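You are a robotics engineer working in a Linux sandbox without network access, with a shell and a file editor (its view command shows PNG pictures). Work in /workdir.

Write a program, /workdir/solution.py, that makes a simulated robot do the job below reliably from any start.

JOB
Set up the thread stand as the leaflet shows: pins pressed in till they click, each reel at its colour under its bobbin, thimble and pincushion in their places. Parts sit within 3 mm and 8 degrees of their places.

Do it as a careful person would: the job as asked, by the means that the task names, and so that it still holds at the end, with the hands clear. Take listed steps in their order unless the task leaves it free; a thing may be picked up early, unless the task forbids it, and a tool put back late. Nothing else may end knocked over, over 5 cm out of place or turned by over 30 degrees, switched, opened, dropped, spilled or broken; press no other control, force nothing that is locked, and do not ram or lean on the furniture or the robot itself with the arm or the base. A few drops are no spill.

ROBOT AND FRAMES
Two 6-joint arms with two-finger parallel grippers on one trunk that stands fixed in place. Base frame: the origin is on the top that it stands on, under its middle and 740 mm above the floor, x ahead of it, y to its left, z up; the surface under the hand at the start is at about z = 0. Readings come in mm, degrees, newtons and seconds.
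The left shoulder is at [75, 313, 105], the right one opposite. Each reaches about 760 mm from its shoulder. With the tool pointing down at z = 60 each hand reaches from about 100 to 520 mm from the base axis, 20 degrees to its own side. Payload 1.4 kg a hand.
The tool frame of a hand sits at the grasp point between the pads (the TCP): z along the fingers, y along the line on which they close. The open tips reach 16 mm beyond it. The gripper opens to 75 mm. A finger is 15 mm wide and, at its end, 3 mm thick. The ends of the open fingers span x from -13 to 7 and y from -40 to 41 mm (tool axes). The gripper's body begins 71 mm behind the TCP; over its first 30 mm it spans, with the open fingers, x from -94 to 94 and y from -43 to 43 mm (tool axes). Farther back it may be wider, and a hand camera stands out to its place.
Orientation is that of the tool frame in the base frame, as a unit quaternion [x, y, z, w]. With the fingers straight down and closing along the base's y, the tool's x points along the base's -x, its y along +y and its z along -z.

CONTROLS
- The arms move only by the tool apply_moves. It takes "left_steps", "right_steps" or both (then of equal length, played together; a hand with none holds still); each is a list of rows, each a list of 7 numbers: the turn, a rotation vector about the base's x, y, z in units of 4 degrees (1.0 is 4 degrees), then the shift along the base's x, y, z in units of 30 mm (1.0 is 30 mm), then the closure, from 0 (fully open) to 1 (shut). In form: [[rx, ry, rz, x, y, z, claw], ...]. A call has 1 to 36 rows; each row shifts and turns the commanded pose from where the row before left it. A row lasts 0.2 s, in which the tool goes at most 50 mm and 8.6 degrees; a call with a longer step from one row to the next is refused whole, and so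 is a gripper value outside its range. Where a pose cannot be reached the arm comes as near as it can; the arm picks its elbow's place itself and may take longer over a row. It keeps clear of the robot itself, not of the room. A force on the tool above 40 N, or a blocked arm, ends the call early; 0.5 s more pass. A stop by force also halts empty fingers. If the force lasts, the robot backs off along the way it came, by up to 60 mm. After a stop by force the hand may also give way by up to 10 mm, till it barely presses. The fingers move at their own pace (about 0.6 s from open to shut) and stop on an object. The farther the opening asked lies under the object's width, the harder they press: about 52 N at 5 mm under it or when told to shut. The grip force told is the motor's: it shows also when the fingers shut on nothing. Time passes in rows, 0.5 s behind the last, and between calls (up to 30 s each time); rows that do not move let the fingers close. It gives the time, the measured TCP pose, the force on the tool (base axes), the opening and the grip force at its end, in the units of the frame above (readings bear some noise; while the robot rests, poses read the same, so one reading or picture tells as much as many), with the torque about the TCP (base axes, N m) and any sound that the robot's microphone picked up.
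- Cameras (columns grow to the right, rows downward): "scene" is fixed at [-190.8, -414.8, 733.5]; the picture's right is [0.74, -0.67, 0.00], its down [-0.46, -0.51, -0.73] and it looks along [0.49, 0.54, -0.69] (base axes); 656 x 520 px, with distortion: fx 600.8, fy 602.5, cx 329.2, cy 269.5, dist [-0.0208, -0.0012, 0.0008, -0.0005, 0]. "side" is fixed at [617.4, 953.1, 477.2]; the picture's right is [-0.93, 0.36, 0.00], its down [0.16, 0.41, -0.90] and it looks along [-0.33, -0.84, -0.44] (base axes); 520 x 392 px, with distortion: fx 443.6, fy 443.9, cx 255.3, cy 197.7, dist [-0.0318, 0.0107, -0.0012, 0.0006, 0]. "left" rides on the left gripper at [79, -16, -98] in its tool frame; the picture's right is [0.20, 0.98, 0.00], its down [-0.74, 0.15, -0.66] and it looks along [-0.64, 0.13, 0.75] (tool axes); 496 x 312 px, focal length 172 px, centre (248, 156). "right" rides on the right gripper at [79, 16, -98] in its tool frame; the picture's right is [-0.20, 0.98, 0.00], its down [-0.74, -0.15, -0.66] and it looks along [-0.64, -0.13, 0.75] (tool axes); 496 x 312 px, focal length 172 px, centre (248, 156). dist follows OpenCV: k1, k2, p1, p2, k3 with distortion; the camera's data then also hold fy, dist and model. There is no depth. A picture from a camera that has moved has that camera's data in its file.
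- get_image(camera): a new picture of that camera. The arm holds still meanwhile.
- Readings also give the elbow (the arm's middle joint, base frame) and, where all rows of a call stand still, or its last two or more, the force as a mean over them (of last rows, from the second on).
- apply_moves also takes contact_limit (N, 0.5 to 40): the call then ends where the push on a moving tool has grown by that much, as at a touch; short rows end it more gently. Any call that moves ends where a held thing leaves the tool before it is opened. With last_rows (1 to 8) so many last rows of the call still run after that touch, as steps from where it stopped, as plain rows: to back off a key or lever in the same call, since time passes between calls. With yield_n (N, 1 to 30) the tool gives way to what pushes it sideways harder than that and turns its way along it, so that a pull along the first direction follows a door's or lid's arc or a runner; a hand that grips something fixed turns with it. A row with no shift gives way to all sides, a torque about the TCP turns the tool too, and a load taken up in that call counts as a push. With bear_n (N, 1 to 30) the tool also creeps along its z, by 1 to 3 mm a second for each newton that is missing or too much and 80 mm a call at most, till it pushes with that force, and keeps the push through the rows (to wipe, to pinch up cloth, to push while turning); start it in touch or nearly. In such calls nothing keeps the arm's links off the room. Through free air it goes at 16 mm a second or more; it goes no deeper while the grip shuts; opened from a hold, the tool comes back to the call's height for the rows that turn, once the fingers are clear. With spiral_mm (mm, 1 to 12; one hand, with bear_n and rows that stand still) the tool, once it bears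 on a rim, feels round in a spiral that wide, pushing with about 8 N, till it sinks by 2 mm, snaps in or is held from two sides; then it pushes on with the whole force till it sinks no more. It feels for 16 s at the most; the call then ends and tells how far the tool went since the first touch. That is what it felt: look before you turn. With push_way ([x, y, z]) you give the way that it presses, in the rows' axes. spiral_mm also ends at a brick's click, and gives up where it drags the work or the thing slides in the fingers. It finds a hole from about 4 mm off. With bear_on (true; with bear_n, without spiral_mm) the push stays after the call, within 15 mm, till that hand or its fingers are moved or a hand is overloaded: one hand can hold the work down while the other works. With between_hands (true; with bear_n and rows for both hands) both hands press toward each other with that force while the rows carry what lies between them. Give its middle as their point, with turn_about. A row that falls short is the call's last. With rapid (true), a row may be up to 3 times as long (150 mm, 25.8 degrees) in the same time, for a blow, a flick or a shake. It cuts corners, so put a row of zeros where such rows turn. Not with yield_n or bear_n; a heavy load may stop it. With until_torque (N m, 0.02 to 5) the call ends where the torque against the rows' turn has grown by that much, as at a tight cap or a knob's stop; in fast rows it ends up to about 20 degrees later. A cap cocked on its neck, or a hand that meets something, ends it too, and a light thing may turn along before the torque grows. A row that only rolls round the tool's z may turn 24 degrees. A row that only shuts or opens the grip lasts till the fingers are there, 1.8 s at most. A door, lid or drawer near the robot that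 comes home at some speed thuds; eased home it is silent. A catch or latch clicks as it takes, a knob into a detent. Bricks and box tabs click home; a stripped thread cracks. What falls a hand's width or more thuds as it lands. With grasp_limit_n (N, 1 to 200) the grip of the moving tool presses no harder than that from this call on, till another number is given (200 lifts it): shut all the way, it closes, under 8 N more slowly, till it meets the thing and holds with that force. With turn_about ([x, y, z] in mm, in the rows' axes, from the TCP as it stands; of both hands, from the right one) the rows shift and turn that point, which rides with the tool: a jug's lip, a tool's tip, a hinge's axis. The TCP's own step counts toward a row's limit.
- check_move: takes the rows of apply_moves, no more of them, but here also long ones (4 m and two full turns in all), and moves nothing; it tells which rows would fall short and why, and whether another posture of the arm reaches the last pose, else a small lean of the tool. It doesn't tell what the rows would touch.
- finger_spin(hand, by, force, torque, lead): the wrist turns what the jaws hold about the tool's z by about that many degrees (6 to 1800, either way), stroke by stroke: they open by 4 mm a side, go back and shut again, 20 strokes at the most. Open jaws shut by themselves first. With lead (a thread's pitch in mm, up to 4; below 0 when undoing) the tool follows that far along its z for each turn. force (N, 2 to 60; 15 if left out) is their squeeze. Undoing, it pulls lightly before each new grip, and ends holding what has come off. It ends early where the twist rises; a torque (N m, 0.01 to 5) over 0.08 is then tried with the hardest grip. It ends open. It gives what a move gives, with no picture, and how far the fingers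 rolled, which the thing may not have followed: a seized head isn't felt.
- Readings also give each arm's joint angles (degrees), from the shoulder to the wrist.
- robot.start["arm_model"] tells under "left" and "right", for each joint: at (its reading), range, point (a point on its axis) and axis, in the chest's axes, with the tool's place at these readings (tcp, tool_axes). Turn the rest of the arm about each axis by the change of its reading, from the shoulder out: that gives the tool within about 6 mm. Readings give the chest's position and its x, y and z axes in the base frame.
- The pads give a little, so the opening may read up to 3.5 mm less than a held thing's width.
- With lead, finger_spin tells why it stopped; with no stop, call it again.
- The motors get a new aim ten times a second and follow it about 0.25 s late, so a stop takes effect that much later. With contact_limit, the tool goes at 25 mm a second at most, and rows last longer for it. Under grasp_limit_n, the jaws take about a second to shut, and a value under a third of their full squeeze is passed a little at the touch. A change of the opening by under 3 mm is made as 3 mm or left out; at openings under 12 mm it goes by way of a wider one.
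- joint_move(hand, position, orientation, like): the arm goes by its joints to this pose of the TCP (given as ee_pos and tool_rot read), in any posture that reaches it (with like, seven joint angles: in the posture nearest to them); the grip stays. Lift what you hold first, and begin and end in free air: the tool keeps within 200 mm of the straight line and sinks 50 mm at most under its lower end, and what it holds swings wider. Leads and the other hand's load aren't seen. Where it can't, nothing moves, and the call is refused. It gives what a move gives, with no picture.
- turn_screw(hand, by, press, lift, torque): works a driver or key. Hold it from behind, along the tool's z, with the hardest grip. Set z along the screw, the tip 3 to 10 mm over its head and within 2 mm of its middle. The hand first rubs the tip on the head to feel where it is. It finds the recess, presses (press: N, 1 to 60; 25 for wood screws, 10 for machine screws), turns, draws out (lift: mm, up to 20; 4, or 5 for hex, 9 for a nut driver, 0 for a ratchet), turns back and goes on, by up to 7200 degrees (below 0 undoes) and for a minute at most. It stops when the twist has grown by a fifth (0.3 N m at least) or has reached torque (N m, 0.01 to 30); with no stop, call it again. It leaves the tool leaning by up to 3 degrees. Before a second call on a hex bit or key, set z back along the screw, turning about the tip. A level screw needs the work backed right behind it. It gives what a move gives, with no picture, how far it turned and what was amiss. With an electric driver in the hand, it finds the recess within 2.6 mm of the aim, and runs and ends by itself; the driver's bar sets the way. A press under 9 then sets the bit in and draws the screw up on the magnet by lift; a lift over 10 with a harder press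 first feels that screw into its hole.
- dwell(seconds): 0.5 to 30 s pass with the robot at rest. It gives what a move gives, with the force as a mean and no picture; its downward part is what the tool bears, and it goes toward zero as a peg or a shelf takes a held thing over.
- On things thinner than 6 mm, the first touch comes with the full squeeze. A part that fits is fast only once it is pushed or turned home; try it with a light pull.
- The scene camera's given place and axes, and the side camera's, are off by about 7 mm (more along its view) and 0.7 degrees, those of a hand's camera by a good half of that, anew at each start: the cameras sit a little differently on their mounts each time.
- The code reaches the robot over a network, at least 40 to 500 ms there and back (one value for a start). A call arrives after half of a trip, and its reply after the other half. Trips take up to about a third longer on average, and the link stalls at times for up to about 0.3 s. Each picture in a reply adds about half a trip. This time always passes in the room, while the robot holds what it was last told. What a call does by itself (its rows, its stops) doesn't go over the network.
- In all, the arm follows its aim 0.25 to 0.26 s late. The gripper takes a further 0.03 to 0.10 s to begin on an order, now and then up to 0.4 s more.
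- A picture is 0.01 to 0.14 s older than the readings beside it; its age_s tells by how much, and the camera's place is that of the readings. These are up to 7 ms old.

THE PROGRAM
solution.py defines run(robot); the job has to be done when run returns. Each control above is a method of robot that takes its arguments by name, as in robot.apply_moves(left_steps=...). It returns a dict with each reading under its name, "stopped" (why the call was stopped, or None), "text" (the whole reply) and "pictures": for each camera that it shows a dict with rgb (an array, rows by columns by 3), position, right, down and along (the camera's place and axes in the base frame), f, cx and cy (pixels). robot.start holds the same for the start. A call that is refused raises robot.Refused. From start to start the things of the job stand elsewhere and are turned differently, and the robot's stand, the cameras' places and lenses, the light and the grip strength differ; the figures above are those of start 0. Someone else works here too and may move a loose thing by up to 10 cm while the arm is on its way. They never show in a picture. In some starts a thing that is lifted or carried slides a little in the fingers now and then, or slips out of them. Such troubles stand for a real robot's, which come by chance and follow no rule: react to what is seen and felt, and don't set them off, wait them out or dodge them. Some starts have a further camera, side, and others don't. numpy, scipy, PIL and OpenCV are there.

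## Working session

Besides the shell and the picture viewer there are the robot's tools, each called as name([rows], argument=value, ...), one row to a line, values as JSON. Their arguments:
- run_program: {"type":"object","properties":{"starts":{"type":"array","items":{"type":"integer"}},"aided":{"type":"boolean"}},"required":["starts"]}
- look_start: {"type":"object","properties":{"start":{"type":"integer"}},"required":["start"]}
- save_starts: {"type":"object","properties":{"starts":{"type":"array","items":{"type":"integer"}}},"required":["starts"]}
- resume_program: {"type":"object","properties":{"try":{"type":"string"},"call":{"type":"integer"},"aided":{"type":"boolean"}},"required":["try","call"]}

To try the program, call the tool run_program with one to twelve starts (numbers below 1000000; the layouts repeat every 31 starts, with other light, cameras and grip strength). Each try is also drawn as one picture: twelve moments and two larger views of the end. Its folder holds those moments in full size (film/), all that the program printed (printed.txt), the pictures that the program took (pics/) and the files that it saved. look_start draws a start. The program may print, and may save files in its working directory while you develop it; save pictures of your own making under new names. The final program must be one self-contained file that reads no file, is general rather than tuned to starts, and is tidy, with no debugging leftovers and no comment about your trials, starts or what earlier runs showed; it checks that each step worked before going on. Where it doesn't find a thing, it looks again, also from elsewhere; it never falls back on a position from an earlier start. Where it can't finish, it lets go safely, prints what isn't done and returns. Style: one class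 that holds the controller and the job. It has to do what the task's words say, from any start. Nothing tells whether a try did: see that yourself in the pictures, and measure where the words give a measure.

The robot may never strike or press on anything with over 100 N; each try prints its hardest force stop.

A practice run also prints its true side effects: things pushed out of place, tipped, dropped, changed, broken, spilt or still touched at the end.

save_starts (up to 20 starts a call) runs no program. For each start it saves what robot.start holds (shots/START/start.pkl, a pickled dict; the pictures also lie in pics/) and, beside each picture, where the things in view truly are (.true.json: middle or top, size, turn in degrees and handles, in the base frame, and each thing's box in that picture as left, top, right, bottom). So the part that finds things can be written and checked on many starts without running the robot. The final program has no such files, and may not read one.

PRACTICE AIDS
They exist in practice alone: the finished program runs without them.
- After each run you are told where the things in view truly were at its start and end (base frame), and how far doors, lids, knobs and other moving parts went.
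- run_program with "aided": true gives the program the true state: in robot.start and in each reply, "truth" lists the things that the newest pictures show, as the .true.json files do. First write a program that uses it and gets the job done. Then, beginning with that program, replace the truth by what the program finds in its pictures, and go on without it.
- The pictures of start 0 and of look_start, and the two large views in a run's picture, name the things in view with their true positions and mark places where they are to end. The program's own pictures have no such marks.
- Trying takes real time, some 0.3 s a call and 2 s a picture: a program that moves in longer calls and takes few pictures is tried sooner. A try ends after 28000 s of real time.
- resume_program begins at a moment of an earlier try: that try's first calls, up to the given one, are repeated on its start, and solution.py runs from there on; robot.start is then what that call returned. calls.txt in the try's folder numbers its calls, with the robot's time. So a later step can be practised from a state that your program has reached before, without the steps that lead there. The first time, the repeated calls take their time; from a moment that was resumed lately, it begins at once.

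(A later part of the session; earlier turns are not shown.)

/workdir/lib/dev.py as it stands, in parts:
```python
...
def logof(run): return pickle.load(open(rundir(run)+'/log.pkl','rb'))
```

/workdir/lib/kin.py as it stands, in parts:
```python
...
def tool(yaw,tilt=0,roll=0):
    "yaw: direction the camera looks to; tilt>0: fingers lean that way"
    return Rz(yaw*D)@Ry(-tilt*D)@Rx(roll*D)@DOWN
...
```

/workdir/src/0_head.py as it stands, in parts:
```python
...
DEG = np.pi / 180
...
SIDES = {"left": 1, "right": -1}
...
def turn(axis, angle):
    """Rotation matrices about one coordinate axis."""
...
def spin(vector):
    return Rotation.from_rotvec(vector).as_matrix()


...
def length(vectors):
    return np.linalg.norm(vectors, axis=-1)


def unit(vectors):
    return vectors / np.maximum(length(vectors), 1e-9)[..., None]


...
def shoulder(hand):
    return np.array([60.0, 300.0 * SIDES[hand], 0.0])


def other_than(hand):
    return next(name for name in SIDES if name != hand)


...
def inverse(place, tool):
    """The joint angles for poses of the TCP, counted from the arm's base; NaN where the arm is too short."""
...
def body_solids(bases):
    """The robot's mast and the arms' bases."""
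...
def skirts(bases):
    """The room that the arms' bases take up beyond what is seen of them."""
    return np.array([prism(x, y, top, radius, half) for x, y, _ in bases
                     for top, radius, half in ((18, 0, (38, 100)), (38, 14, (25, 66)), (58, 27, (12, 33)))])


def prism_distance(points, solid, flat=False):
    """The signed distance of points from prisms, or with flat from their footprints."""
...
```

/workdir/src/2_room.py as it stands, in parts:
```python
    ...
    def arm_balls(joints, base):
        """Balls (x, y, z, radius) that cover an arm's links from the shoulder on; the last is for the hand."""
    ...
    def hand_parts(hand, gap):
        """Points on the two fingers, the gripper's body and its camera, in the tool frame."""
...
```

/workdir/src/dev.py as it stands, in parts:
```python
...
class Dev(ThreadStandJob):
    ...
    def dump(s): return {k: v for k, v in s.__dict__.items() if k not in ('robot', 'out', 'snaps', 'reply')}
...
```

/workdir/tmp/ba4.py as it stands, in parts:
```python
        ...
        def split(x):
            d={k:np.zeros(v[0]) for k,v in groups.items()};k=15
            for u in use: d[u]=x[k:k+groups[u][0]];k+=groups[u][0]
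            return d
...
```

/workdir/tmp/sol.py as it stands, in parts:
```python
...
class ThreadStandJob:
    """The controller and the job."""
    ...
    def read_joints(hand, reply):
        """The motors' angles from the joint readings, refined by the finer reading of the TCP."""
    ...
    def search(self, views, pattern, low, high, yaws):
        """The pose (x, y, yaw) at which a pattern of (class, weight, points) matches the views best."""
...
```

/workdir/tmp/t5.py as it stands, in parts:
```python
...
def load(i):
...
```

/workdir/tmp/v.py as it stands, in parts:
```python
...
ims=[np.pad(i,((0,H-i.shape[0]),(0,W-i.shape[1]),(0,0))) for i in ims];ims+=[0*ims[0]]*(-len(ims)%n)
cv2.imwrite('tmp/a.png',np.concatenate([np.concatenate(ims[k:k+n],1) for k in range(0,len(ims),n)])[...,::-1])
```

run_program(starts=[79,82,87,67,71,42])

```text
start 79: the program ran to its end; ended at 434 s after 489 calls; force stops 0; side effects: none; picture: runs/022_start79/film.png
truly, at the start (base frame, mm): thread stand middle [258.0, -180.0, 24.0], turned 91.0 degrees; red cotton reel middle [441.0, 141.0, 21.0], turned -3.0 degrees; red wound bobbin middle [102.0, -631.0, 6.0], turned -58.0 degrees; yellow cotton reel middle [348.0, 64.0, 21.0], turned -86.0 degrees; yellow wound bobbin middle [282.0, -598.0, 6.0], turned -42.0 degrees; green cotton reel middle [513.0, 179.0, 21.0], turned 30.0 degrees; green wound bobbin middle [108.0, -365.0, 6.0], turned 134.0 degrees; blue cotton reel middle [256.0, 0.0, 21.0], turned 5.0 degrees; blue wound bobbin middle [150.0, -422.0, 6.0], turned -61.0 degrees; purple cotton reel middle [459.0, -148.0, 21.0], turned -161.0 degrees; purple wound bobbin middle [196.0, -430.0, 6.0], turned 67.0 degrees; pink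 cotton reel middle [227.0, 135.0, 21.0], turned 167.0 degrees; pink wound bobbin middle [274.0, -391.0, 6.0], turned 80.0 degrees; steel thimble middle [98.0, -101.0, 11.0], turned 154.0 degrees; red pincushion middle [115.0, 82.0, 19.0], turned -78.0 degrees; brass reel pin middle [384.0, -333.0, 48.0], turned -96.0 degrees
truly, at the end (base frame, mm): thread stand middle [258.0, -180.0, 24.0], turned 91.0 degrees; red cotton reel middle [441.0, 141.0, 21.0], turned -3.0 degrees; red wound bobbin middle [102.0, -631.0, 6.0], turned -58.0 degrees; yellow cotton reel middle [348.0, 64.0, 21.0], turned -86.0 degrees; yellow wound bobbin middle [282.0, -598.0, 6.0], turned -42.0 degrees; green cotton reel middle [513.0, 179.0, 21.0], turned 30.0 degrees; green wound bobbin middle [108.0, -366.0, 6.0], turned 133.0 degrees; blue cotton reel middle [256.0, 0.0, 21.0], turned 5.0 degrees; blue wound bobbin middle [150.0, -422.0, 6.0], turned -61.0 degrees; purple cotton reel middle [459.0, -148.0, 21.0], turned -161.0 degrees; purple wound bobbin middle [196.0, -430.0, 6.0], turned 67.0 degrees; pink cotton reel middle [227.0, 135.0, 21.0], turned 167.0 degrees; pink wound bobbin middle [274.0, -391.0, 6.0], turned 80.0 degrees; steel thimble middle [98.0, -101.0, 11.0], turned 154.0 degrees; red pincushion middle [115.0, 82.0, 19.0], turned -78.0 degrees; brass reel pin middle [384.0, -333.0, 48.0], turned -96.0 degrees
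green bobbin [ 106. -368.    0.] tries 6 held False the right arm fell short

start 82: the program ran to its end; ended at 589 s after 406 calls; force stops 0; side effects: none; picture: runs/022_start82/film.png
truly, at the start (base frame, mm): thread stand middle [268.0, 199.0, 24.0], turned 174.0 degrees; red cotton reel middle [282.0, 445.0, 21.0], turned -30.0 degrees; red wound bobbin middle [-11.0, -83.0, 6.0], turned 128.0 degrees; yellow cotton reel middle [357.0, 567.0, 21.0], turned 112.0 degrees; yellow wound bobbin middle [217.0, -110.0, 6.0], turned 19.0 degrees; green cotton reel middle [417.0, 596.0, 21.0], turned 144.0 degrees; green wound bobbin middle [-16.0, 72.0, 6.0], turned 15.0 degrees; blue cotton reel middle [331.0, 371.0, 21.0], turned -60.0 degrees; blue wound bobbin middle [119.0, 84.0, 6.0], turned 2.0 degrees; purple cotton reel middle [394.0, 354.0, 21.0], turned 121.0 degrees; purple wound bobbin middle [43.0, 124.0, 6.0], turned 180.0 degrees; pink cotton reel middle [209.0, 668.0, 21.0], turned -102.0 degrees; pink wound bobbin middle [258.0, 7.0, 6.0], turned -110.0 degrees; steel thimble middle [121.0, 365.0, 11.0], turned 73.0 degrees; red pincushion middle [59.0, 538.0, 19.0], turned -114.0 degrees; brass reel pin middle [365.0, 24.0, 48.0], turned -95.0 degrees
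truly, at the end (base frame, mm): thread stand middle [268.0, 199.0, 24.0], turned 174.0 degrees; red cotton reel middle [282.0, 445.0, 21.0], turned -30.0 degrees; red wound bobbin middle [-24.0, -118.0, 10.0], turned -15.0 degrees; yellow cotton reel middle [357.0, 567.0, 21.0], turned 112.0 degrees; yellow wound bobbin middle [217.0, -110.0, 6.0], turned 19.0 degrees; green cotton reel middle [417.0, 596.0, 21.0], turned 144.0 degrees; green wound bobbin middle [178.0, 26.0, 6.0], turned 6.0 degrees; blue cotton reel middle [331.0, 371.0, 21.0], turned -60.0 degrees; blue wound bobbin middle [119.0, 84.0, 6.0], turned 2.0 degrees; purple cotton reel middle [394.0, 354.0, 21.0], turned 121.0 degrees; purple wound bobbin middle [43.0, 124.0, 6.0], turned 180.0 degrees; pink cotton reel middle [209.0, 668.0, 21.0], turned -102.0 degrees; pink wound bobbin middle [258.0, 7.0, 6.0], turned -110.0 degrees; steel thimble middle [121.0, 365.0, 11.0], turned 73.0 degrees; red pincushion middle [59.0, 538.0, 19.0], turned -114.0 degrees; brass reel pin middle [365.0, 24.0, 48.0], turned -95.0 degrees
red bobbin [-10. -82.   0.] tries 1 held True None
  aside the left arm was stopped [ -13. -121.    0.]
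green bobbin [-14.  74.   0.] tries 1 held True None
  aside None [181.  23.   0.]
the thimble [124. 366.   0.] tries 6 held False no hand can take it

start 87: the program ran to its end; ended at 478 s after 210 calls; force stops 0; side effects: none; picture: runs/022_start87/film.png
truly, at the start (base frame, mm): thread stand middle [312.0, 190.0, 24.0], turned 150.0 degrees; red cotton reel middle [349.0, 470.0, 21.0], turned -118.0 degrees; red wound bobbin middle [129.0, -157.0, 6.0], turned -20.0 degrees; yellow cotton reel middle [297.0, 485.0, 21.0], turned -99.0 degrees; yellow wound bobbin middle [273.0, -236.0, 6.0], turned -85.0 degrees; green cotton reel middle [444.0, 522.0, 21.0], turned 96.0 degrees; green wound bobbin middle [127.0, 63.0, 6.0], turned -71.0 degrees; blue cotton reel middle [195.0, 361.0, 21.0], turned -172.0 degrees; blue wound bobbin middle [266.0, -29.0, 6.0], turned 37.0 degrees; purple cotton reel middle [403.0, 412.0, 21.0], turned -131.0 degrees; purple wound bobbin middle [202.0, -29.0, 6.0], turned -160.0 degrees; pink cotton reel middle [274.0, 609.0, 21.0], turned -6.0 degrees; pink wound bobbin middle [286.0, 19.0, 6.0], turned -134.0 degrees; steel thimble middle [127.0, 255.0, 11.0], turned -95.0 degrees; red pincushion middle [234.0, 480.0, 19.0], turned -56.0 degrees; brass reel pin middle [384.0, -54.0, 48.0], turned -77.0 degrees
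truly, at the end (base frame, mm): thread stand middle [312.0, 190.0, 24.0], turned 150.0 degrees; red cotton reel middle [349.0, 470.0, 21.0], turned -118.0 degrees; yellow cotton reel middle [297.0, 485.0, 21.0], turned -99.0 degrees; yellow wound bobbin middle [273.0, -236.0, 6.0], turned -85.0 degrees; green cotton reel middle [444.0, 522.0, 21.0], turned 96.0 degrees; blue cotton reel middle [195.0, 361.0, 21.0], turned -172.0 degrees; blue wound bobbin middle [266.0, -29.0, 6.0], turned 37.0 degrees; purple cotton reel middle [403.0, 412.0, 21.0], turned -131.0 degrees; purple wound bobbin middle [202.0, -29.0, 6.0], turned -160.0 degrees; pink cotton reel middle [274.0, 609.0, 21.0], turned -6.0 degrees; pink wound bobbin middle [286.0, 19.0, 6.0], turned -134.0 degrees; steel thimble middle [127.0, 255.0, 11.0], turned -95.0 degrees; red pincushion middle [234.0, 480.0, 19.0], turned -56.0 degrees; brass reel pin middle [384.0, -54.0, 48.0], turned -77.0 degrees; brass reel pin middle [395.0, -102.0, 48.0], turned -77.0 degrees; brass reel pin middle [407.0, -151.0, 48.0], turned -77.0 degrees
the thimble [128. 253.   0.] tries 6 held False it is not where it was seen

start 67: the program ran to its end; ended at 327 s after 119 calls; force stops 0; side effects: none; picture: runs/022_start67/film.png
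truly, at the start (base frame, mm): thread stand middle [364.0, 127.0, 24.0], turned -43.0 degrees; red cotton reel middle [662.0, 195.0, 21.0], turned -28.0 degrees; red wound bobbin middle [-94.0, 15.0, 6.0], turned 125.0 degrees; yellow cotton reel middle [619.0, 282.0, 21.0], turned -14.0 degrees; yellow wound bobbin middle [28.0, -73.0, 6.0], turned 91.0 degrees; green cotton reel middle [706.0, 316.0, 21.0], turned -19.0 degrees; green wound bobbin middle [136.0, 245.0, 6.0], turned 179.0 degrees; blue cotton reel middle [513.0, 217.0, 21.0], turned -101.0 degrees; blue wound bobbin middle [131.0, -38.0, 6.0], turned -152.0 degrees; purple cotton reel middle [601.0, 221.0, 21.0], turned -63.0 degrees; purple wound bobbin middle [175.0, 114.0, 6.0], turned -143.0 degrees; pink cotton reel middle [650.0, 454.0, 21.0], turned 161.0 degrees; pink wound bobbin middle [141.0, 86.0, 6.0], turned -109.0 degrees; steel thimble middle [468.0, 265.0, 11.0], turned 14.0 degrees; red pincushion middle [467.0, 454.0, 19.0], turned -107.0 degrees; brass reel pin middle [296.0, 0.0, 48.0], turned -143.0 degrees
truly, at the end (base frame, mm): thread stand middle [364.0, 127.0, 24.0], turned -43.0 degrees; red cotton reel middle [662.0, 195.0, 21.0], turned -28.0 degrees; red wound bobbin middle [347.0, 370.0, 6.0], turned -136.0 degrees; yellow cotton reel middle [619.0, 282.0, 21.0], turned -14.0 degrees; yellow wound bobbin middle [228.0, 51.0, 6.0], turned 136.0 degrees; green cotton reel middle [706.0, 316.0, 21.0], turned -19.0 degrees; green wound bobbin middle [136.0, 245.0, 6.0], turned 179.0 degrees; blue cotton reel middle [513.0, 217.0, 21.0], turned -101.0 degrees; blue wound bobbin middle [131.0, -38.0, 6.0], turned -152.0 degrees; purple cotton reel middle [601.0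, 221.0, 21.0], turned -63.0 degrees; purple wound bobbin middle [175.0, 114.0, 6.0], turned -143.0 degrees; pink cotton reel middle [650.0, 454.0, 21.0], turned 161.0 degrees; pink wound bobbin middle [141.0, 86.0, 6.0], turned -109.0 degrees; steel thimble middle [468.0, 265.0, 11.0], turned 14.0 degrees; red pincushion middle [467.0, 454.0, 19.0], turned -107.0 degrees; brass reel pin middle [296.0, 0.0, 48.0], turned -143.0 degrees
red bobbin [-94.  13.   0.] tries 1 held True None
  aside None [350. 368.   0.]
yellow bobbin [ 30. -76.   0.] tries 1 held True None
  aside None [230.  49.   0.]

start 71: the program ran to its end; ended at 632 s after 456 calls; force stops 0; side effects: none; picture: runs/022_start71/film.png
truly, at the start (base frame, mm): thread stand middle [229.0, -66.0, 24.0], turned 179.0 degrees; red cotton reel middle [308.0, 74.0, 21.0], turned -59.0 degrees; red wound bobbin middle [111.0, -419.0, 6.0], turned 84.0 degrees; yellow cotton reel middle [337.0, 190.0, 21.0], turned -118.0 degrees; yellow wound bobbin middle [231.0, -464.0, 6.0], turned -56.0 degrees; green cotton reel middle [345.0, 286.0, 21.0], turned -83.0 degrees; green wound bobbin middle [111.0, -232.0, 6.0], turned 1.0 degrees; blue cotton reel middle [153.0, 106.0, 21.0], turned 151.0 degrees; blue wound bobbin middle [232.0, -406.0, 6.0], turned 157.0 degrees; purple cotton reel middle [218.0, 153.0, 21.0], turned 34.0 degrees; purple wound bobbin middle [158.0, -426.0, 6.0], turned -160.0 degrees; pink cotton reel middle [247.0, 280.0, 21.0], turned -80.0 degrees; pink wound bobbin middle [305.0, -190.0, 6.0], turned -113.0 degrees; steel thimble middle [68.0, 66.0, 11.0], turned -150.0 degrees; red pincushion middle [166.0, 224.0, 19.0], turned -78.0 degrees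; brass reel pin middle [415.0, -332.0, 48.0], turned -102.0 degrees
truly, at the end (base frame, mm): thread stand middle [230.0, -66.0, 24.0], turned 179.0 degrees; red cotton reel middle [308.0, 74.0, 21.0], turned -59.0 degrees; red wound bobbin middle [111.0, -419.0, 6.0], turned 84.0 degrees; yellow cotton reel middle [337.0, 190.0, 21.0], turned -118.0 degrees; yellow wound bobbin middle [231.0, -464.0, 6.0], turned -56.0 degrees; green cotton reel middle [345.0, 286.0, 21.0], turned -83.0 degrees; green wound bobbin middle [354.0, -251.0, 6.0], turned 39.0 degrees; blue cotton reel middle [153.0, 106.0, 21.0], turned 151.0 degrees; blue wound bobbin middle [232.0, -406.0, 6.0], turned 157.0 degrees; purple cotton reel middle [218.0, 153.0, 21.0], turned 34.0 degrees; purple wound bobbin middle [158.0, -426.0, 6.0], turned -160.0 degrees; pink cotton reel middle [247.0, 280.0, 21.0], turned -80.0 degrees; pink wound bobbin middle [305.0, -190.0, 6.0], turned -113.0 degrees; steel thimble middle [230.0, 72.0, 11.0], turned -171.0 degrees; red pincushion middle [166.0, 224.0, 19.0], turned -78.0 degrees; brass reel pin middle [415.0, -332.0, 48.0], turned -102.0 degrees
green bobbin [ 111. -231.    0.] tries 5 held True None
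  aside None [ 355. -249.    0.]
the thimble [68. 68.  0.] tries 1 held True None
  aside None [231.  74.   0.]

start 42: the program ran to its end; ended at 224 s after 107 calls; force stops 0; side effects: none; picture: runs/022_start42/film.png
truly, at the start (base frame, mm): thread stand middle [340.0, 235.0, 24.0], turned -174.0 degrees; red cotton reel middle [450.0, 562.0, 21.0], turned 126.0 degrees; red wound bobbin middle [223.0, 40.0, 6.0], turned -168.0 degrees; yellow cotton reel middle [158.0, 414.0, 21.0], turned -107.0 degrees; yellow wound bobbin middle [305.0, -162.0, 6.0], turned -137.0 degrees; green cotton reel middle [341.0, 578.0, 21.0], turned 0.0 degrees; green wound bobbin middle [108.0, 164.0, 6.0], turned -128.0 degrees; blue cotton reel middle [366.0, 425.0, 21.0], turned 177.0 degrees; blue wound bobbin middle [166.0, 33.0, 6.0], turned -80.0 degrees; purple cotton reel middle [471.0, 446.0, 21.0], turned -42.0 degrees; purple wound bobbin middle [71.0, 26.0, 6.0], turned -33.0 degrees; pink cotton reel middle [170.0, 655.0, 21.0], turned -116.0 degrees; pink wound bobbin middle [285.0, 14.0, 6.0], turned 69.0 degrees; steel thimble middle [205.0, 488.0, 11.0], turned 138.0 degrees; red pincushion middle [93.0, 439.0, 19.0], turned -125.0 degrees; brass reel pin middle [370.0, 51.0, 48.0], turned -88.0 degrees
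truly, at the end (base frame, mm): thread stand middle [340.0, 235.0, 24.0], turned -174.0 degrees; red cotton reel middle [450.0, 562.0, 21.0], turned 126.0 degrees; red wound bobbin middle [223.0, 40.0, 6.0], turned -168.0 degrees; yellow cotton reel middle [158.0, 414.0, 21.0], turned -107.0 degrees; yellow wound bobbin middle [305.0, -162.0, 6.0], turned -137.0 degrees; green cotton reel middle [341.0, 578.0, 21.0], turned 0.0 degrees; green wound bobbin middle [108.0, 164.0, 6.0], turned -128.0 degrees; blue cotton reel middle [366.0, 425.0, 21.0], turned 177.0 degrees; blue wound bobbin middle [166.0, 33.0, 6.0], turned -80.0 degrees; purple cotton reel middle [471.0, 446.0, 21.0], turned -42.0 degrees; purple wound bobbin middle [275.0, 103.0, 6.0], turned -138.0 degrees; pink cotton reel middle [170.0, 655.0, 21.0], turned -116.0 degrees; pink wound bobbin middle [285.0, 14.0, 6.0], turned 69.0 degrees; steel thimble middle [205.0, 488.0, 11.0], turned 138.0 degrees; red pincushion middle [93.0, 439.0, 19.0], turned -125.0 degrees; brass reel pin middle [370.0, 51.0, 48.0], turned -88.0 degrees
purple bobbin [73. 24.  0.] tries 1 held True None
  aside None [279. 101.   0.]
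```

```bash
cd /workdir; for s in 79 82 87 71; do echo == $s; grep -c barred runs/022_start$s/notes.txt; grep -v 'barred\| load \|stance' runs/022_start$s/notes.txt | cut -c1-150 | head -34; done
```

```text
== 79
251
#135 plan green bobbin 0.06 right [-0.09  0.33 -0.94] [ 0.09 -0.35  1.  ] 0 [ 105.91 -367.55    0.  ] [0. 0. 1.]
#139 take 15.50 0 [-0.4  -0.56 -1.  ]
#147 take 0 0 [-3.59 -1.11 -1.54]
#148 TROUBLE the right arm fell short None 
#227 plan green bobbin 7.58 right [-0.19  0.46 -0.87] [ 0.22 -0.53  1.  ] 0 [ 105.64 -367.56    0.  ] [0. 0. 1.]
#235 take 15.50 0 [ 1.07 -0.78  0.11]
#241 take 0 0 [-2.93 -3.8  -2.82]
#242 TROUBLE the right arm fell short None 
#334 plan green bobbin 7.56 right [ 0.    0.57 -0.82] [-0.  -0.7  1. ] 0 [ 105.5  -367.59    0.  ] [0. 0. 1.]
#343 take 15.50 0 [ 0.13 -1.08 -0.2 ]
#347 take 0 0 [-3.88 -2.11 -2.21]
#355 take 0 0 [-4.08 -2.3  -1.94]
#363 take 0 0 [-4.11 -2.37 -1.91]
#363 drag [54.53  7.18  0.  ] [24. 24. 24. 29. 34. 39. 44. 49. 52. 52. 52. 53. 54. 51. 51. 51.] [11. 11. 11. 12. 12. 10.  9.  8.  8.  8.  9.  9.  9.  
#364 TROUBLE the right arm fell short None 
#370 plan green bobbin 0.42 right [-0.03  0.08 -1.  ] [0. 0. 1.] 37 [ 133.13 -363.97    0.  ] [0. 0. 1.]
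#406 plan green bobbin 30.74 right [-0.22  0.53 -0.82] [ 0.27 -0.65  1.  ] 31 [ 106.99 -367.68    0.  ] [0. 0. 1.]
#410 TROUBLE the right arm fell short None 
#484 plan green bobbin 10.86 right [ 0.02 -0.08 -1.  ] [-0.02  0.08  1.  ] 0 [ 106.82 -367.67    0.  ] [0. 0. 1.]
#486 TROUBLE the right arm fell short None 
#489 real 403.07 cpu 80.07 MB 209
== 82
195
#85 plan red bobbin 2.49 left [-0.11  0.14 -0.98] [0. 0. 1.] 37 [-10.27 -82.28   0.  ] [0. 0. 1.]
#90 take 15.50 0 [-0.36 -0.24  3.21]
#98 take 0 0 [-0.85  0.33 -1.66]
#101 take 0 0 [-1.11  0.4  -0.97]
#102 shut 19.20
#106 TROUBLE the left arm was stopped stopped in row 5 (left hand): the held thing left the tool; the commanded pose is now the measured one 
#114 plan green bobbin 8.34 left [ 0.38 -0.66 -0.64] [0. 0. 1.] 37 [-14.45  74.21   0.  ] [0. 0. 1.]
#117 take 15.50 0 [-1.   -0.23 -0.35]
#125 take 0 0 [-0.66 -0.66  0.2 ]
#126 shut 18.90
#141 placed green bobbin True 0
#187 TROUBLE no hand can take it None 
#231 TROUBLE no hand can take it None 
#276 TROUBLE no hand can take it None 
#320 TROUBLE no hand can take it None 
#363 TROUBLE no hand can take it None 
#406 TROUBLE no hand can take it None 
#406 real 741.63 cpu 311.10 MB 212
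== 87
22
#96 plan the thimble 13.20 right [-0.54  0.54 -0.64] [ 0.71 -0.71  1.  ] 28 [128.44 252.58   0.  ] [0. 0. 1.]
#100 take 23.00 2 [-0.63 -0.79  0.32]
#100 TROUBLE it is not where it was seen None 
#117 plan the thimble 20.63 right [-0.47  0.61 -0.64] [ 0.61 -0.79  1.  ] 28 [129.33 252.83   0.  ] [0. 0. 1.]
#122 take 23.00 2 [ 0.45 -0.06 -0.52]
#122 TROUBLE it is not where it was seen None 
#142 plan the thimble 34.16 right [-0.5   0.5  -0.71] [ 0.71 -0.71  1.  ] 28 [129.57 252.92   0.  ] [0. 0. 1.]
#147 take 23.00 2 [-0.24 -1.08  2.98]
#147 TROUBLE it is not where it was seen None 
#169 plan the thimble 34.21 right [-0.38  0.66 -0.64] [ 0.5  -0.87  1.  ] 28 [129.67 252.9    0.  ] [0. 0. 1.]
#173 take 23.00 1 [-4.27  4.76  8.28]
#173 TROUBLE it has been moved None 
#181 plan the thimble 43.58 right [-0.54  0.54 -0.64] [ 0.71 -0.71  1.  ] 28 [130.21 253.1    0.  ] [0. 0. 1.]
#182 TROUBLE it is not where it was seen None 
#203 plan the thimble 48.64 right [-0.54  0.54 -0.64] [ 0.71 -0.71  1.  ] 28 [130.19 253.15   0.  ] [0. 0. 1.]
#209 take 23.00 2 [3.35 4.24 8.89]
#209 TROUBLE it is not where it was seen None 
#210 real 356.70 cpu 62.66 MB 213
== 71
231
#146 plan green bobbin 3.94 left [ 0.09 -0.7  -0.71] [-0.13  0.99  1.  ] 0 [ 111.16 -230.89    0.  ] [0. 0. 1.]
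#149 take 15.50 0 [ 0.02 -2.35  0.31]
#150 TROUBLE the left arm fell short None 
#236 plan green bobbin 11.85 left [ 0.09 -0.7  -0.71] [-0.13  0.99  1.  ] 0 [ 110.65 -231.15    0.  ] [0. 0. 1.]
#241 take 15.50 0 [-1.01  0.19  0.51]
#242 TROUBLE the left arm fell short None 
#336 TROUBLE no hand can take it None 
#380 plan green bobbin 6.83 right [-0.26  0.   -0.97] [0.27 0.   1.  ] 35 [ 110.52 -231.12    0.  ] [0. 0. 1.]
#382 TROUBLE the right arm fell short None 
#408 plan green bobbin 12.27 right [-0.08 -0.02 -1.  ] [0.08 0.02 1.  ] 31 [ 110.38 -230.94    0.  ] [0. 0. 1.]
#411 take 15.50 0 [-0.13 -0.08  0.51]
#413 take 0 0 [-0.6  -0.52  0.47]
#414 shut 19.80
#429 placed green bobbin True 0
#431 plan the thimble 0.06 right [ 0.    0.09 -1.  ] [0. 0. 1.] 34 [68.05 67.75  0.  ] [0. 0. 1.]
#435 take 23.00 0 [0.32 0.23 2.34]
#438 take 0 1 [0.02 0.87 1.45]
#441 take 0 1 [-0.3  -0.61 -0.91]
#442 shut 17.10
#456 placed the thimble True 0
#456 real 590.82 cpu 150.52 MB 213
```

```bash
cd /workdir && cat tmp/g7.py tmp/g1.py | head -70; ls tmp/g*.p* 
```

```text
import sys,re;sys.path[:0]=['/workdir/lib','/workdir/tmp']
from dev import *
from g1 import parts_dist
for run in sys.argv[1:]:
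    log,st=logof(run);cmd={};print(run);gaps={};cnt=0
    for n,name,k,r in log:
        if name=='joint_move': cmd[k['hand']]=[np.array(k['position']),Rotation.from_quat(k['orientation']).as_matrix()]
        for h in SIDES:
            if h+'_finger_gap' in r: gaps[h]=r[h+'_finger_gap']
            rows=k.get(h+'_steps')
            if rows is None: continue
            p,R=cmd[h];poses=[(p,R)]
            for row in np.array(rows): p=p+row[3:6]*30;R=spin(row[:3]*4*DEG)@R;poses.append((p,R))
            if name=='apply_moves': cmd[h]=[p,R]
            m=re.search(r'\(row (\d+): ([^;]*); short by ([\d.]+)',r['text']) or re.search(r'row (\d+)(.*?)short by ([\d.]+)',r['text'])
            if m and cnt<6:
                cnt+=1;i=int(m[1]);print('  ',n,name[:5],h,gaps[h],i,len(rows),m[2][-20:],m[3],poses[i][0].round(),poses[i][1][:,2].round(1),parts_dist(h,*poses[i],75,None)[1][:3],parts_dist(h,*poses[i],75,None)[0])
import sys,re;sys.path[:0]=['/workdir/lib']
from dev import *
def parts_dist(hand,place,tool,gap,far):
    q=inverse(place-shoulder(hand),tool);P=[place+p@tool.T for p in ThreadStandJob.hand_parts(hand,gap)];B=ThreadStandJob.arm_balls(q,shoulder(hand))
    so=body_solids(map(shoulder,SIDES));names=['foot','cap','neck']+['tube']*(len(so)-7)+['plateL','colL','plateR','colR'];out=[]
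    for pn,p in zip(('f+','f-','body','cam'),P):
        for sn,s in zip(names,so): out.append((prism_distance(p,s).min(),pn,sn))
        for k in range(7): out.append(((length(p-B[k,:3])-B[k,3]).min(),pn,'upper%d'%k))
    for k in range(7,15):
        for sn,s in zip(names,so): out.append((prism_distance(B[k,:3],s)-B[k,3],'ball%d'%k,sn))
        if k>=11:
            for j in range(4): out.append((length(B[k,:3]-B[j,:3])-B[k,3]-B[j,3],'ball%d'%k,'upper%d'%j))
    out.sort();seen=[];res=[]
    for d,a,b in out:
        if (a,b) not in seen: seen.append((a,b));res.append('%s/%s %.0f'%(a,b,d))
    return (q/DEG).round(),res[:4]
if __name__=='__main__':
  for run in sys.argv[1:]:
    log,st=logof(run);cmd={};print(run);done=set()
    for n,name,k,r in log:
        if name=='joint_move': cmd[k['hand']]=[np.array(k['position']),Rotation.from_quat(k['orientation']).as_matrix()]
        for h in SIDES:
            rows=k.get(h+'_steps')
            if rows is None: continue
            p,R=cmd[h];poses=[(p,R)]
            for row in np.array(rows): p=p+row[3:6]*30;R=spin(row[:3]*4*DEG)@R;poses.append((p,R))
            if name=='apply_moves':
                cmd[h]=[p,R]
                if 'out of reach' in r['text']: print('  ',n,'APPLY',re.findall(r'[^\n]*out of reach[^\n]*',r['text'])[0][:230],*parts_dist(h,p,R,75*(1-rows[-1][6]),None))
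            elif 'fall short' in r['text']:
                i,d=re.search(r'\(row (\d+):.*?short by ([\d.]+)',r['text']).groups();i=int(i);d=float(d)
                stop=poses[i][0]-unit(poses[i][0]-poses[i-1][0])*d;key=tuple(poses[-1][0].round())
                if key in done: continue
                done.add(key);print('  ',n,h,i,len(rows),d,stop.round(),'z',poses[i][1][:,2].round(2),*parts_dist(h,stop,poses[i][1],75*(1-rows[-1][6]),None))
tmp/g1.py
tmp/g10.py
tmp/g11.py
tmp/g12.py
tmp/g13.py
tmp/g14.py
tmp/g2.py
tmp/g3.py
tmp/g4.py
tmp/g5.py
tmp/g6.py
tmp/g7.py
tmp/g8.py
tmp/g9.py
tmp/gauge.py
tmp/gauge2.py
tmp/gauge3.py
tmp/geo.py
tmp/guardB.pkl
tmp/guardD.pkl
```

```bash
cd /workdir; head -c 2600 tmp/g14.py; echo; head -c 1500 tmp/g13.py; python - <<'E'
import pickle
for f in 'BD':
    d=pickle.load(open(f'/workdir/tmp/guard{f}.pkl','rb'));print(type(d),len(d),str(d[0])[:400])
E
```

```text
import sys,re;sys.path[:0]=['/workdir/lib','/workdir/tmp']
from dev import *
log,st=logof('016_51');cmd={}
for n,name,k,r in log:
    if name=='joint_move': cmd[k['hand']]=np.array(k['position'])
    for h in SIDES:
        rows=k.get(h+'_steps')
        if rows is None or name!='apply_moves': continue
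        cmd[h]=cmd[h]+np.array(rows)[:,3:6].sum(0)*30
        if n in (536,538,540,542,544): print(n,cmd[h],r[h+'_ee_pos'],re.findall(r'[^\n]*out of reach[^\n]*',r['text']))
print([k for k in log[537][3]])

import sys,re;sys.path[:0]=['/workdir/lib','/workdir/tmp']
from dev import *
from scipy.optimize import least_squares
D=[(h,t,g,p,hit) for h,m,t,g,p,hit,_,_ in pickle.load(open('tmp/guardD.pkl','rb'))]
for s in (0,1):
    hand,out=pickle.load(open(f'runs/019_start{s}/guard.pkl','rb'))
    for b,h,tilt,rel,r in out:
        if r is None: continue
        Rs,line,tool,text=r;m=re.search(r'\(row (\d+): ([^;]*); short by ([\d.]+) mm',text)
        if not m: D.append((hand,tool,33,line[-1],False))
        elif int(m[1])>=8: D.append((hand,tool,33,line[int(m[1])-8]+unit(line[0]-line[1])*float(m[3]),True))
hit=np.array([d[4] for d in D]);side=np.array([SIDES[d[0]] for d in D]);S=np.array([shoulder(d[0]) for d in D])
T=np.array([d[1] for d in D]);P=np.array([d[3] for d in D]);Q=inverse(P-S,T);pl,ax,_=chain(Q,S)
F=np.array([np.concatenate(ThreadStandJob.hand_parts(d[0],d[2])[:3])[::2] for d in D]);F=P[:,None]+F@np.swapaxes(T,1,2)

names='a b c0 c1 u0 u1 u2 u3 u0x u0z uy hx hy z0 z1 rc foot cap neck tube lean x0 w1 w2 w3 fa'.split()
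x0=np.array([18,18,0,23,50,38,32,32,0,0,0,38,100,10,70,38,50,45,34,23,-33,0,44,44,34,48.]);sd=np.full(len(x0),6.);sd[names.index('z1')]=30
CM={h:camera_mount(h) for h in SIDES};CP=np.array([CM[d[0]][0] for d in D]);CA=np.array([CM[d[0]][1] for d in D])
G=grid([-1,-.5,0,.5,1],[-1,-.5,0,.5,1],[0,.5,1])
def dist(x,full=False):
    v=dict(zip(names,x));out={}
    at=lambda a,b,c:P+(T@np.stack([0*side+a,b*-side,0*side+c],1)[...,None])[...,0]
    C=G*[v['a'],v['b<class 'list'> 792 ('left', 0, array([[-0.71561466,  0.49864133, -0.48913441],
       [ 0.23021442,  0.82951481,  0.50882855],
       [ 0.65946719,  0.25151938, -0.70840739]]), np.float64(0.0), array([152.74357088, 306.90145352,  35.17567263]), (5.0, 0.0), [array([203.60294846, 310.68612157,  35.17567263]), array([200.61122036, 310.46349404,  35.17567263]), array([197.61949227, 310.24086651,  35.17567263]), array([1
<class 'list'> 870 ('left', 0, array([[-0.71561466,  0.49864133, -0.48913441],
       [ 0.23021442,  0.82951481,  0.50882855],
       [ 0.65946719,  0.25151938, -0.70840739]]), 75, array([157.72978437, 307.2724994 ,  35.17567263]), True, -8.0, 'cam/upper1')
```

```bash
cd /workdir && cat > tmp/g15.py <<'E'
import sys,re;sys.path[:0]=['/workdir/lib','/workdir/tmp']
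from dev import *
def rowsof(run):
    log,st=logof(run);cmd={};gaps={};out=[]
    for n,name,k,r in log:
        if name=='joint_move': cmd[k['hand']]=[np.array(k['position']),Rotation.from_quat(k['orientation']).as_matrix()]
        for h in SIDES:
            rows=k.get(h+'_steps')
            if rows is not None:
                p,R=cmd[h];poses=[(p,R)]
                for row in np.array(rows): p=p+row[3:6]*30;R=spin(row[:3]*4*DEG)@R;poses.append((p,R))
                m=re.search(r'(?:fall short|as the arm can): rows? ([\d, ]+)',r['text'])
                if name=='apply_moves': cmd[h]=[p,R] if not m and not r.get('stopped') else [p*np.nan,R]
                if name=='check_move' and np.isfinite(p).all():
                    out.append((n,h,gaps[h],poses,[int(a) for a in m[1].replace(',',' ').split()] if m else [],r['text'],far))
        for h in SIDES:
            if h+'_finger_gap' in r: gaps[h]=r[h+'_finger_gap'];far={a:ThreadStandJob.read_joints(a,r) for a in SIDES}
    return out
def pairs(hand,place,tool,gap,far):
    q=inverse(place-shoulder(hand),tool);P=[place+p@tool.T for p in ThreadStandJob.hand_parts(hand,gap)];B=ThreadStandJob.arm_balls(q,shoulder(hand))
    P=[np.r_[P[0],P[1]],P[2],P[3]];o=other_than(hand);F=ThreadStandJob.arm_balls(far[o],shoulder(o))
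    so=body_solids([shoulder(hand),shoulder(o)]);out={}
    groups={'mast':so[:-4],'base':np.r_[so[-4:-2],skirts([shoulder(hand)])],'obase':np.r_[so[-2:],skirts([shoulder(o)])]}
    for pn,p in zip(('fing','body','cam'),P):
        for sn,s in groups.items(): out[pn,sn]=prism_distance(p[:,None],s).min()
        out[pn,'upper']=(length(p[:,None]-B[:7,:3])-B[:7,3]).min();out[pn,'other']=(length(p[:,None]-F[:-1,:3])-F[:-1,3]).min()
    for pn,b in (('fore',B[7:12]),('wrist',B[12:15])):
        for sn,s in groups.items(): out[pn,sn]=(prism_distance(b[:,None,:3],s)-b[:,3:]).min()
        out[pn,'other']=(length(b[:,None,:3]-F[:-1,:3])-F[:-1,3]-b[:,3:]).min()
    out['wrist','upper']=(length(B[11:15,None,:3]-B[:4,:3])-B[:4,3]-B[11:15,3:]).min()
    return q,out
if __name__=='__main__':
  for run in sys.argv[1:]:
    print(run);seen=set()
    for n,h,gap,poses,bad,text,far in rowsof(run):
        if not bad: continue
        i=bad[0];d=float(re.search(r'short by ([\d.]+)',text)[1]);key=(h,*(poses[-1][1][:,2]*8).round(),*(poses[-1][1][:,0]*4).round())
        if key in seen: continue
        seen.add(key)
        if len(seen)>22: break
        stop=poses[i][0]-unit(poses[i][0]-poses[i-1][0])*d;q,o=pairs(h,stop,poses[i][1],gap,far)
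        print(' ',n,h[0],int(gap),len(poses)-1-i,len(bad),'%2d'%d,stop.round(),(q/DEG).round().astype(int).tolist(),' '.join('%s/%s:%d'%(*k,v) for k,v in sorted(o.items(),key=lambda a:a[1])[:3]))
E
python tmp/g15.py 022_82 022_71 | cut -c1-170
```

```text
022_82
  142 l 32 4 5 29 [130. 365.  48.] [8, -3, 49, -18, 13, -22] cam/upper:7 fing/upper:10 fing/base:11
  143 l 32 6 7 11 [117. 370.  75.] [62, -16, 44, -14, -3, 12] fing/base:12 fing/upper:13 cam/upper:16
  145 l 28 6 7 10 [122. 379.  73.] [61, -26, 47, -18, 0, 20] fing/upper:15 fing/base:20 cam/upper:21
  146 l 28 5 6 20 [120. 380.  71.] [59, -4, 40, -12, -2, 6] cam/upper:12 fing/base:20 fing/upper:28
  147 l 28 6 7  4 [112. 381.  77.] [76, -13, 43, -13, -6, 19] fing/upper:13 fing/base:16 body/upper:31
  149 l 28 4 4 19 [122. 378.  37.] [55, 11, 40, -17, -2, 3] fing/base:3 cam/upper:8 cam/base:44
  150 l 28 5 6 25 [113. 393.  75.] [76, 5, 36, -9, -7, 10] fing/base:23 fing/upper:28 cam/upper:29
  161 l 28 2 3 10 [122. 379.  68.] [65, -26, 48, -19, -1, 24] fing/upper:11 fing/base:15 body/upper:19
  162 l 28 0 1 22 [133. 362.  42.] [3, -3, 50, -20, 14, -24] cam/upper:8 fing/upper:9 body/upper:10
  163 l 28 1 2  8 [121. 390.  55.] [65, 9, 37, -13, -4, 7] fing/base:10 cam/upper:23 fing/upper:42
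  167 l 28 1 2  5 [128. 367.  57.] [14, -8, 47, -17, 11, -22] cam/upper:6 fing/upper:10 fing/base:14
  168 l 28 1 2 26 [110. 383.  77.] [78, -8, 42, -11, -7, 16] fing/base:16 fing/upper:16 cam/upper:32
  169 l 28 2 3 17 [116. 393.  72.] [73, -18, 44, -17, -3, 23] fing/base:20 fing/upper:22 body/upper:33
  170 l 28 1 2 24 [113. 398.  73.] [76, 11, 34, -7, -7, 9] fing/base:23 cam/upper:29 fing/upper:32
  171 l 28 0 1 27 [124. 380.  44.] [55, 5, 41, -17, -1, 3] fing/base:6 cam/upper:7 cam/base:41
  174 l 28 1 2 15 [121. 392.  66.] [66, 12, 34, -8, -5, 6] fing/base:20 cam/upper:22 fing/upper:37
  179 l 28 0 1 34 [124. 386.  49.] [60, 11, 37, -14, -3, 5] fing/base:8 cam/upper:19 fing/upper:45
  192 l 27 7 4  3 [114. 382.  72.] [67, -28, 48, -18, 0, 22] fing/upper:11 fing/base:18 body/upper:22
  195 l 27 5 3 25 [114. 394.  68.] [70, -2, 39, -13, -4, 10] fing/base:19 cam/upper:25 fing/upper:35
  196 l 27 7 4  3 [116. 382.  72.] [64, -27, 47, -18, 0, 18] fing/upper:16 cam/upper:16 fing/base:19
  213 l 27 1 2 27 [116. 383.  70.] [62, -19, 45, -17, -1, 11] cam/upper:8 fing/base:18 fing/upper:24
  219 l 27 1 2 26 [110. 399.  69.] [76, 2, 37, -12, -5, 11] fing/base:21 cam/upper:30 fing/upper:35
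022_71
  86 r 35 6 4  8 [ 123. -237.   72.] [24, -20, 47, -14, 5, -23] fing/upper:1 fing/base:14 body/upper:15
  87 r 35 5 2 23 [ 109. -234.   75.] [24, 4, 42, -8, 10, -13] fing/upper:2 fing/base:6 cam/upper:28
  88 r 35 6 4  8 [ 119. -238.   71.] [33, -25, 48, -15, 2, -17] fing/upper:3 fing/base:16 cam/upper:17
  92 l 30 4 3 38 [ 122. -197.   32.] [-83, 25, 16, -88, 2, 0] fing/obase:5 fing/other:30 body/other:36
  93 r 35 7 2  4 [ 119. -236.   78.] [15, -10, 45, -10, 11, -21] fing/upper:0 fing/base:11 body/upper:17
  95 l 36 6 7 10 [ 132. -217.   57.] [-87, 30, 2, -75, 21, 18] fing/obase:16 body/other:17 fing/other:18
  96 r 35 5 2 24 [ 109. -236.   75.] [30, -1, 42, -9, 8, -11] fing/upper:1 fing/base:8 cam/upper:22
  97 r 35 6 4 10 [ 115. -239.   73.] [37, -25, 48, -14, 2, -13] fing/upper:3 cam/upper:12 fing/base:15
  102 l 30 0 1 38 [ 122. -197.   32.] [-83, 25, 16, -88, 1, 0] fing/obase:5 fing/other:30 body/other:37
  103 r 35 5 4  7 [ 122. -235.   83.] [16, -15, 45, -10, 11, -20] fing/upper:0 fing/base:15 body/upper:18
  109 r 35 1 2 20 [ 111. -232.   72.] [15, 1, 45, -9, 14, -18] fing/upper:0 fing/base:4 body/upper:16
  111 l 30 1 2  4 [ 121. -194.   37.] [-83, 26, 10, -78, 1, 0] fing/obase:6 fing/other:25 body/other:31
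  112 r 35 1 2 25 [ 120. -235.   71.] [20, -17, 47, -14, 8, -25] fing/upper:-1 fing/base:9 body/upper:11
  114 l 30 1 2 34 [ 100. -176.   52.] [-92, 22, 15, -78, 24, 21] cam/mast:3 fing/obase:19 fing/other:36
  115 r 35 3 4  3 [ 117. -233.   78.] [5, -3, 46, -9, 16, -22] fing/upper:-2 body/upper:8 fing/base:10
  119 r 35 1 2 20 [ 111. -233.   73.] [20, 3, 43, -9, 12, -15] fing/upper:2 fing/base:5 body/upper:24
  120 l 30 4 3 18 [ 141. -168.   79.] [-90, 28, -3, -54, 40, 43] wrist/other:29 fore/other:38 cam/mast:46
  124 l 30 0 1 36 [ 122. -198.   31.] [-85, 26, 15, -87, 8, 5] fing/obase:6 fing/other:27 body/other:30
  125 r 35 2 3  9 [ 115. -237.   73.] [36, -19, 46, -14, 3, -12] fing/upper:5 fing/base:13 cam/upper:14
  126 r 35 6 7  4 [ 126. -239.   80.] [11, -17, 46, -11, 10, -25] fing/upper:-2 body/upper:12 fing/base:14
  129 r 35 1 2 23 [ 110. -236.   76.] [29, 4, 41, -7, 9, -10] fing/upper:2 fing/base:9 cam/upper:21
  131 r 30 0 1 32 [ 128. -239.   55.] [-8, 6, 49, -15, 19, -22] fing/upper:1 body/upper:3 fing/base:10
```

```bash
cd /workdir && cat > tmp/g16.py <<'E'
import sys,re;sys.path[:0]=['/workdir/lib','/workdir/tmp']
from g15 import *
B=[];F=[]
for run in '022_79 022_82 022_87 022_71 022_67 022_42'.split():
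    for n,h,gap,poses,bad,text,far in rowsof(run):
        good=range(max(1,(bad[0] if bad else len(poses))-3),bad[0] if bad else len(poses))
        for i in good: F.append((run,n,h,gap,poses[i],far))
        if bad and 'body' in text[:200] and bad[0]>1:
            i=bad[0];d=float(re.search(r'short by ([\d.]+)',text)[1]);B.append((run,n,h,gap,poses[i],far,poses[i-1],d))
pickle.dump((B,F),open('tmp/guardE.pkl','wb'))
print(len(B),len(F))
import collections
fr=collections.Counter(round(b[7]/length(b[4][0]-b[6][0]),1) for b in B if length(b[4][0]-b[6][0])>20);print(sorted(fr.items()))
for nm,L in(('barred',B),('free',F[::2])):
    R=collections.defaultdict(list)
    for b in L:
        q,o=pairs(b[2],*b[4],b[3],b[5]);k,v=min(o.items(),key=lambda a:a[1]);R[k].append(v)
    for k,v in R.items(): print(nm,k,len(v),np.percentile(v,[0,5,25,50,75,95,100]).round())
E
python tmp/g16.py
```

```text
682 2739
[(np.float64(0.1), 8), (np.float64(0.2), 14), (np.float64(0.3), 16), (np.float64(0.4), 9), (np.float64(0.5), 34), (np.float64(0.6), 36), (np.float64(0.7), 37), (np.float64(0.8), 75), (np.float64(0.9), 85), (np.float64(1.0), 130), (np.float64(1.1), 7)]
barred ('fing', 'base') 394 [-21. -18.  -6.  -2.   2.  10.  21.]
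barred ('fing', 'upper') 182 [-13.  -9.  -5.  -3.   1.  14.  15.]
barred ('body', 'upper') 20 [-6. -6. -5.  0.  4.  5.  5.]
barred ('cam', 'upper') 35 [-26. -19.  -7.  -0.   5.  13.  13.]
barred ('cam', 'base') 2 [-14. -14. -13. -13. -13. -13. -13.]
barred ('fing', 'obase') 31 [-12.  -8.  -6.  -5.   1.   7.   7.]
barred ('fing', 'other') 2 [-8. -8. -8. -8. -8. -8. -8.]
barred ('body', 'other') 1 [6. 6. 6. 6. 6. 6. 6.]
barred ('cam', 'mast') 8 [ 8.  8.  9. 12. 12. 13. 13.]
barred ('body', 'obase') 6 [-1. -1. -1.  2.  5.  5.  5.]
barred ('body', 'mast') 1 [5. 5. 5. 5. 5. 5. 5.]
free ('cam', 'upper') 453 [-22.   5.  17.  28.  60. 124. 140.]
free ('fing', 'upper') 573 [-16.  -3.   2.   7.  19. 125. 138.]
free ('fing', 'base') 204 [-14.  -7.   2.   9.  21.  28.  31.]
free ('body', 'upper') 11 [ 4.  4.  5. 10. 12. 14. 14.]
free ('fing', 'mast') 10 [ 1.  2.  6. 13. 14. 15. 15.]
free ('fing', 'obase') 54 [-8. -7. -3.  6. 22. 42. 65.]
free ('cam', 'base') 1 [53. 53. 53. 53. 53. 53. 53.]
free ('cam', 'mast') 44 [  5.  11.  19.  27.  38.  59. 152.]
free ('body', 'other') 6 [12. 13. 16. 39. 58. 59. 59.]
free ('wrist', 'other') 9 [20. 22. 29. 37. 50. 66. 73.]
free ('body', 'obase') 2 [2. 2. 3. 4. 5. 5. 6.]
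free ('fing', 'other') 1 [46. 46. 46. 46. 46. 46. 46.]
free ('body', 'mast') 1 [16. 16. 16. 16. 16. 16. 16.]
free ('wrist', 'upper') 1 [79. 79. 79. 79. 79. 79. 79.]
```

```bash
cd /workdir && cat > tmp/g17.py <<'E'
import sys,re;sys.path[:0]=['/workdir/lib','/workdir/tmp']
from dev import *
B,F=pickle.load(open('tmp/guardE.pkl','rb'))
def pts(b):
    h,gap,(p,R)=b[2],b[3],b[4];q=inverse(p-shoulder(h),R);P=ThreadStandJob.hand_parts(h,gap)
    return p-shoulder(h)+np.r_[P[0],P[1]]@R.T,q
FP=[pts(b) for b in F if length((b[4][0]-shoulder(b[2]))[:2])<170];BP=[pts(b) for b in B if length((b[4][0]-shoulder(b[2]))[:2])<170]
print(len(FP),len(BP))
S=1.6;rows=[]
for fr in (0,1):
    T=lambda p,q:np.abs(p) if fr==0 else p@turn(2,q[0])
    A=np.concatenate([T(p,q) for p,q in FP])
    from scipy.spatial import cKDTree
    if fr==0: pass
    ims=[]
    for z in (10,25,40,55,70,85,100,115):
        im=np.full((int(260*S),int(150*S),3),255,np.uint8)
        for L,col in((np.concatenate([T(p,q) for p,q in BP]),(255,150,150)),(A,(0,130,0))):
            s=L[np.abs(L[:,2]-z)<3];u=(s[:,0]*S).astype(int);v=((s[:,1]+130)*S).astype(int);k=(u>=0)&(u<im.shape[1])&(v>=0)&(v<im.shape[0]);im[v[k],u[k]]=col
        for r in (41,60,80): cv2.circle(im,(0,int(130*S)),int(r*S),(150,150,255),1)
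        cv2.putText(im,'z%d'%z,(3,15),0,.5,(0,0,0));im[:,0]=0;ims.append(im)
    rows.append(np.concatenate(ims,1))
cv2.imwrite('tmp/a.png',np.concatenate([rows[0][int(125*S):],rows[1]])[...,::-1])
E
python tmp/g17.py
```

```text
2085 633
```

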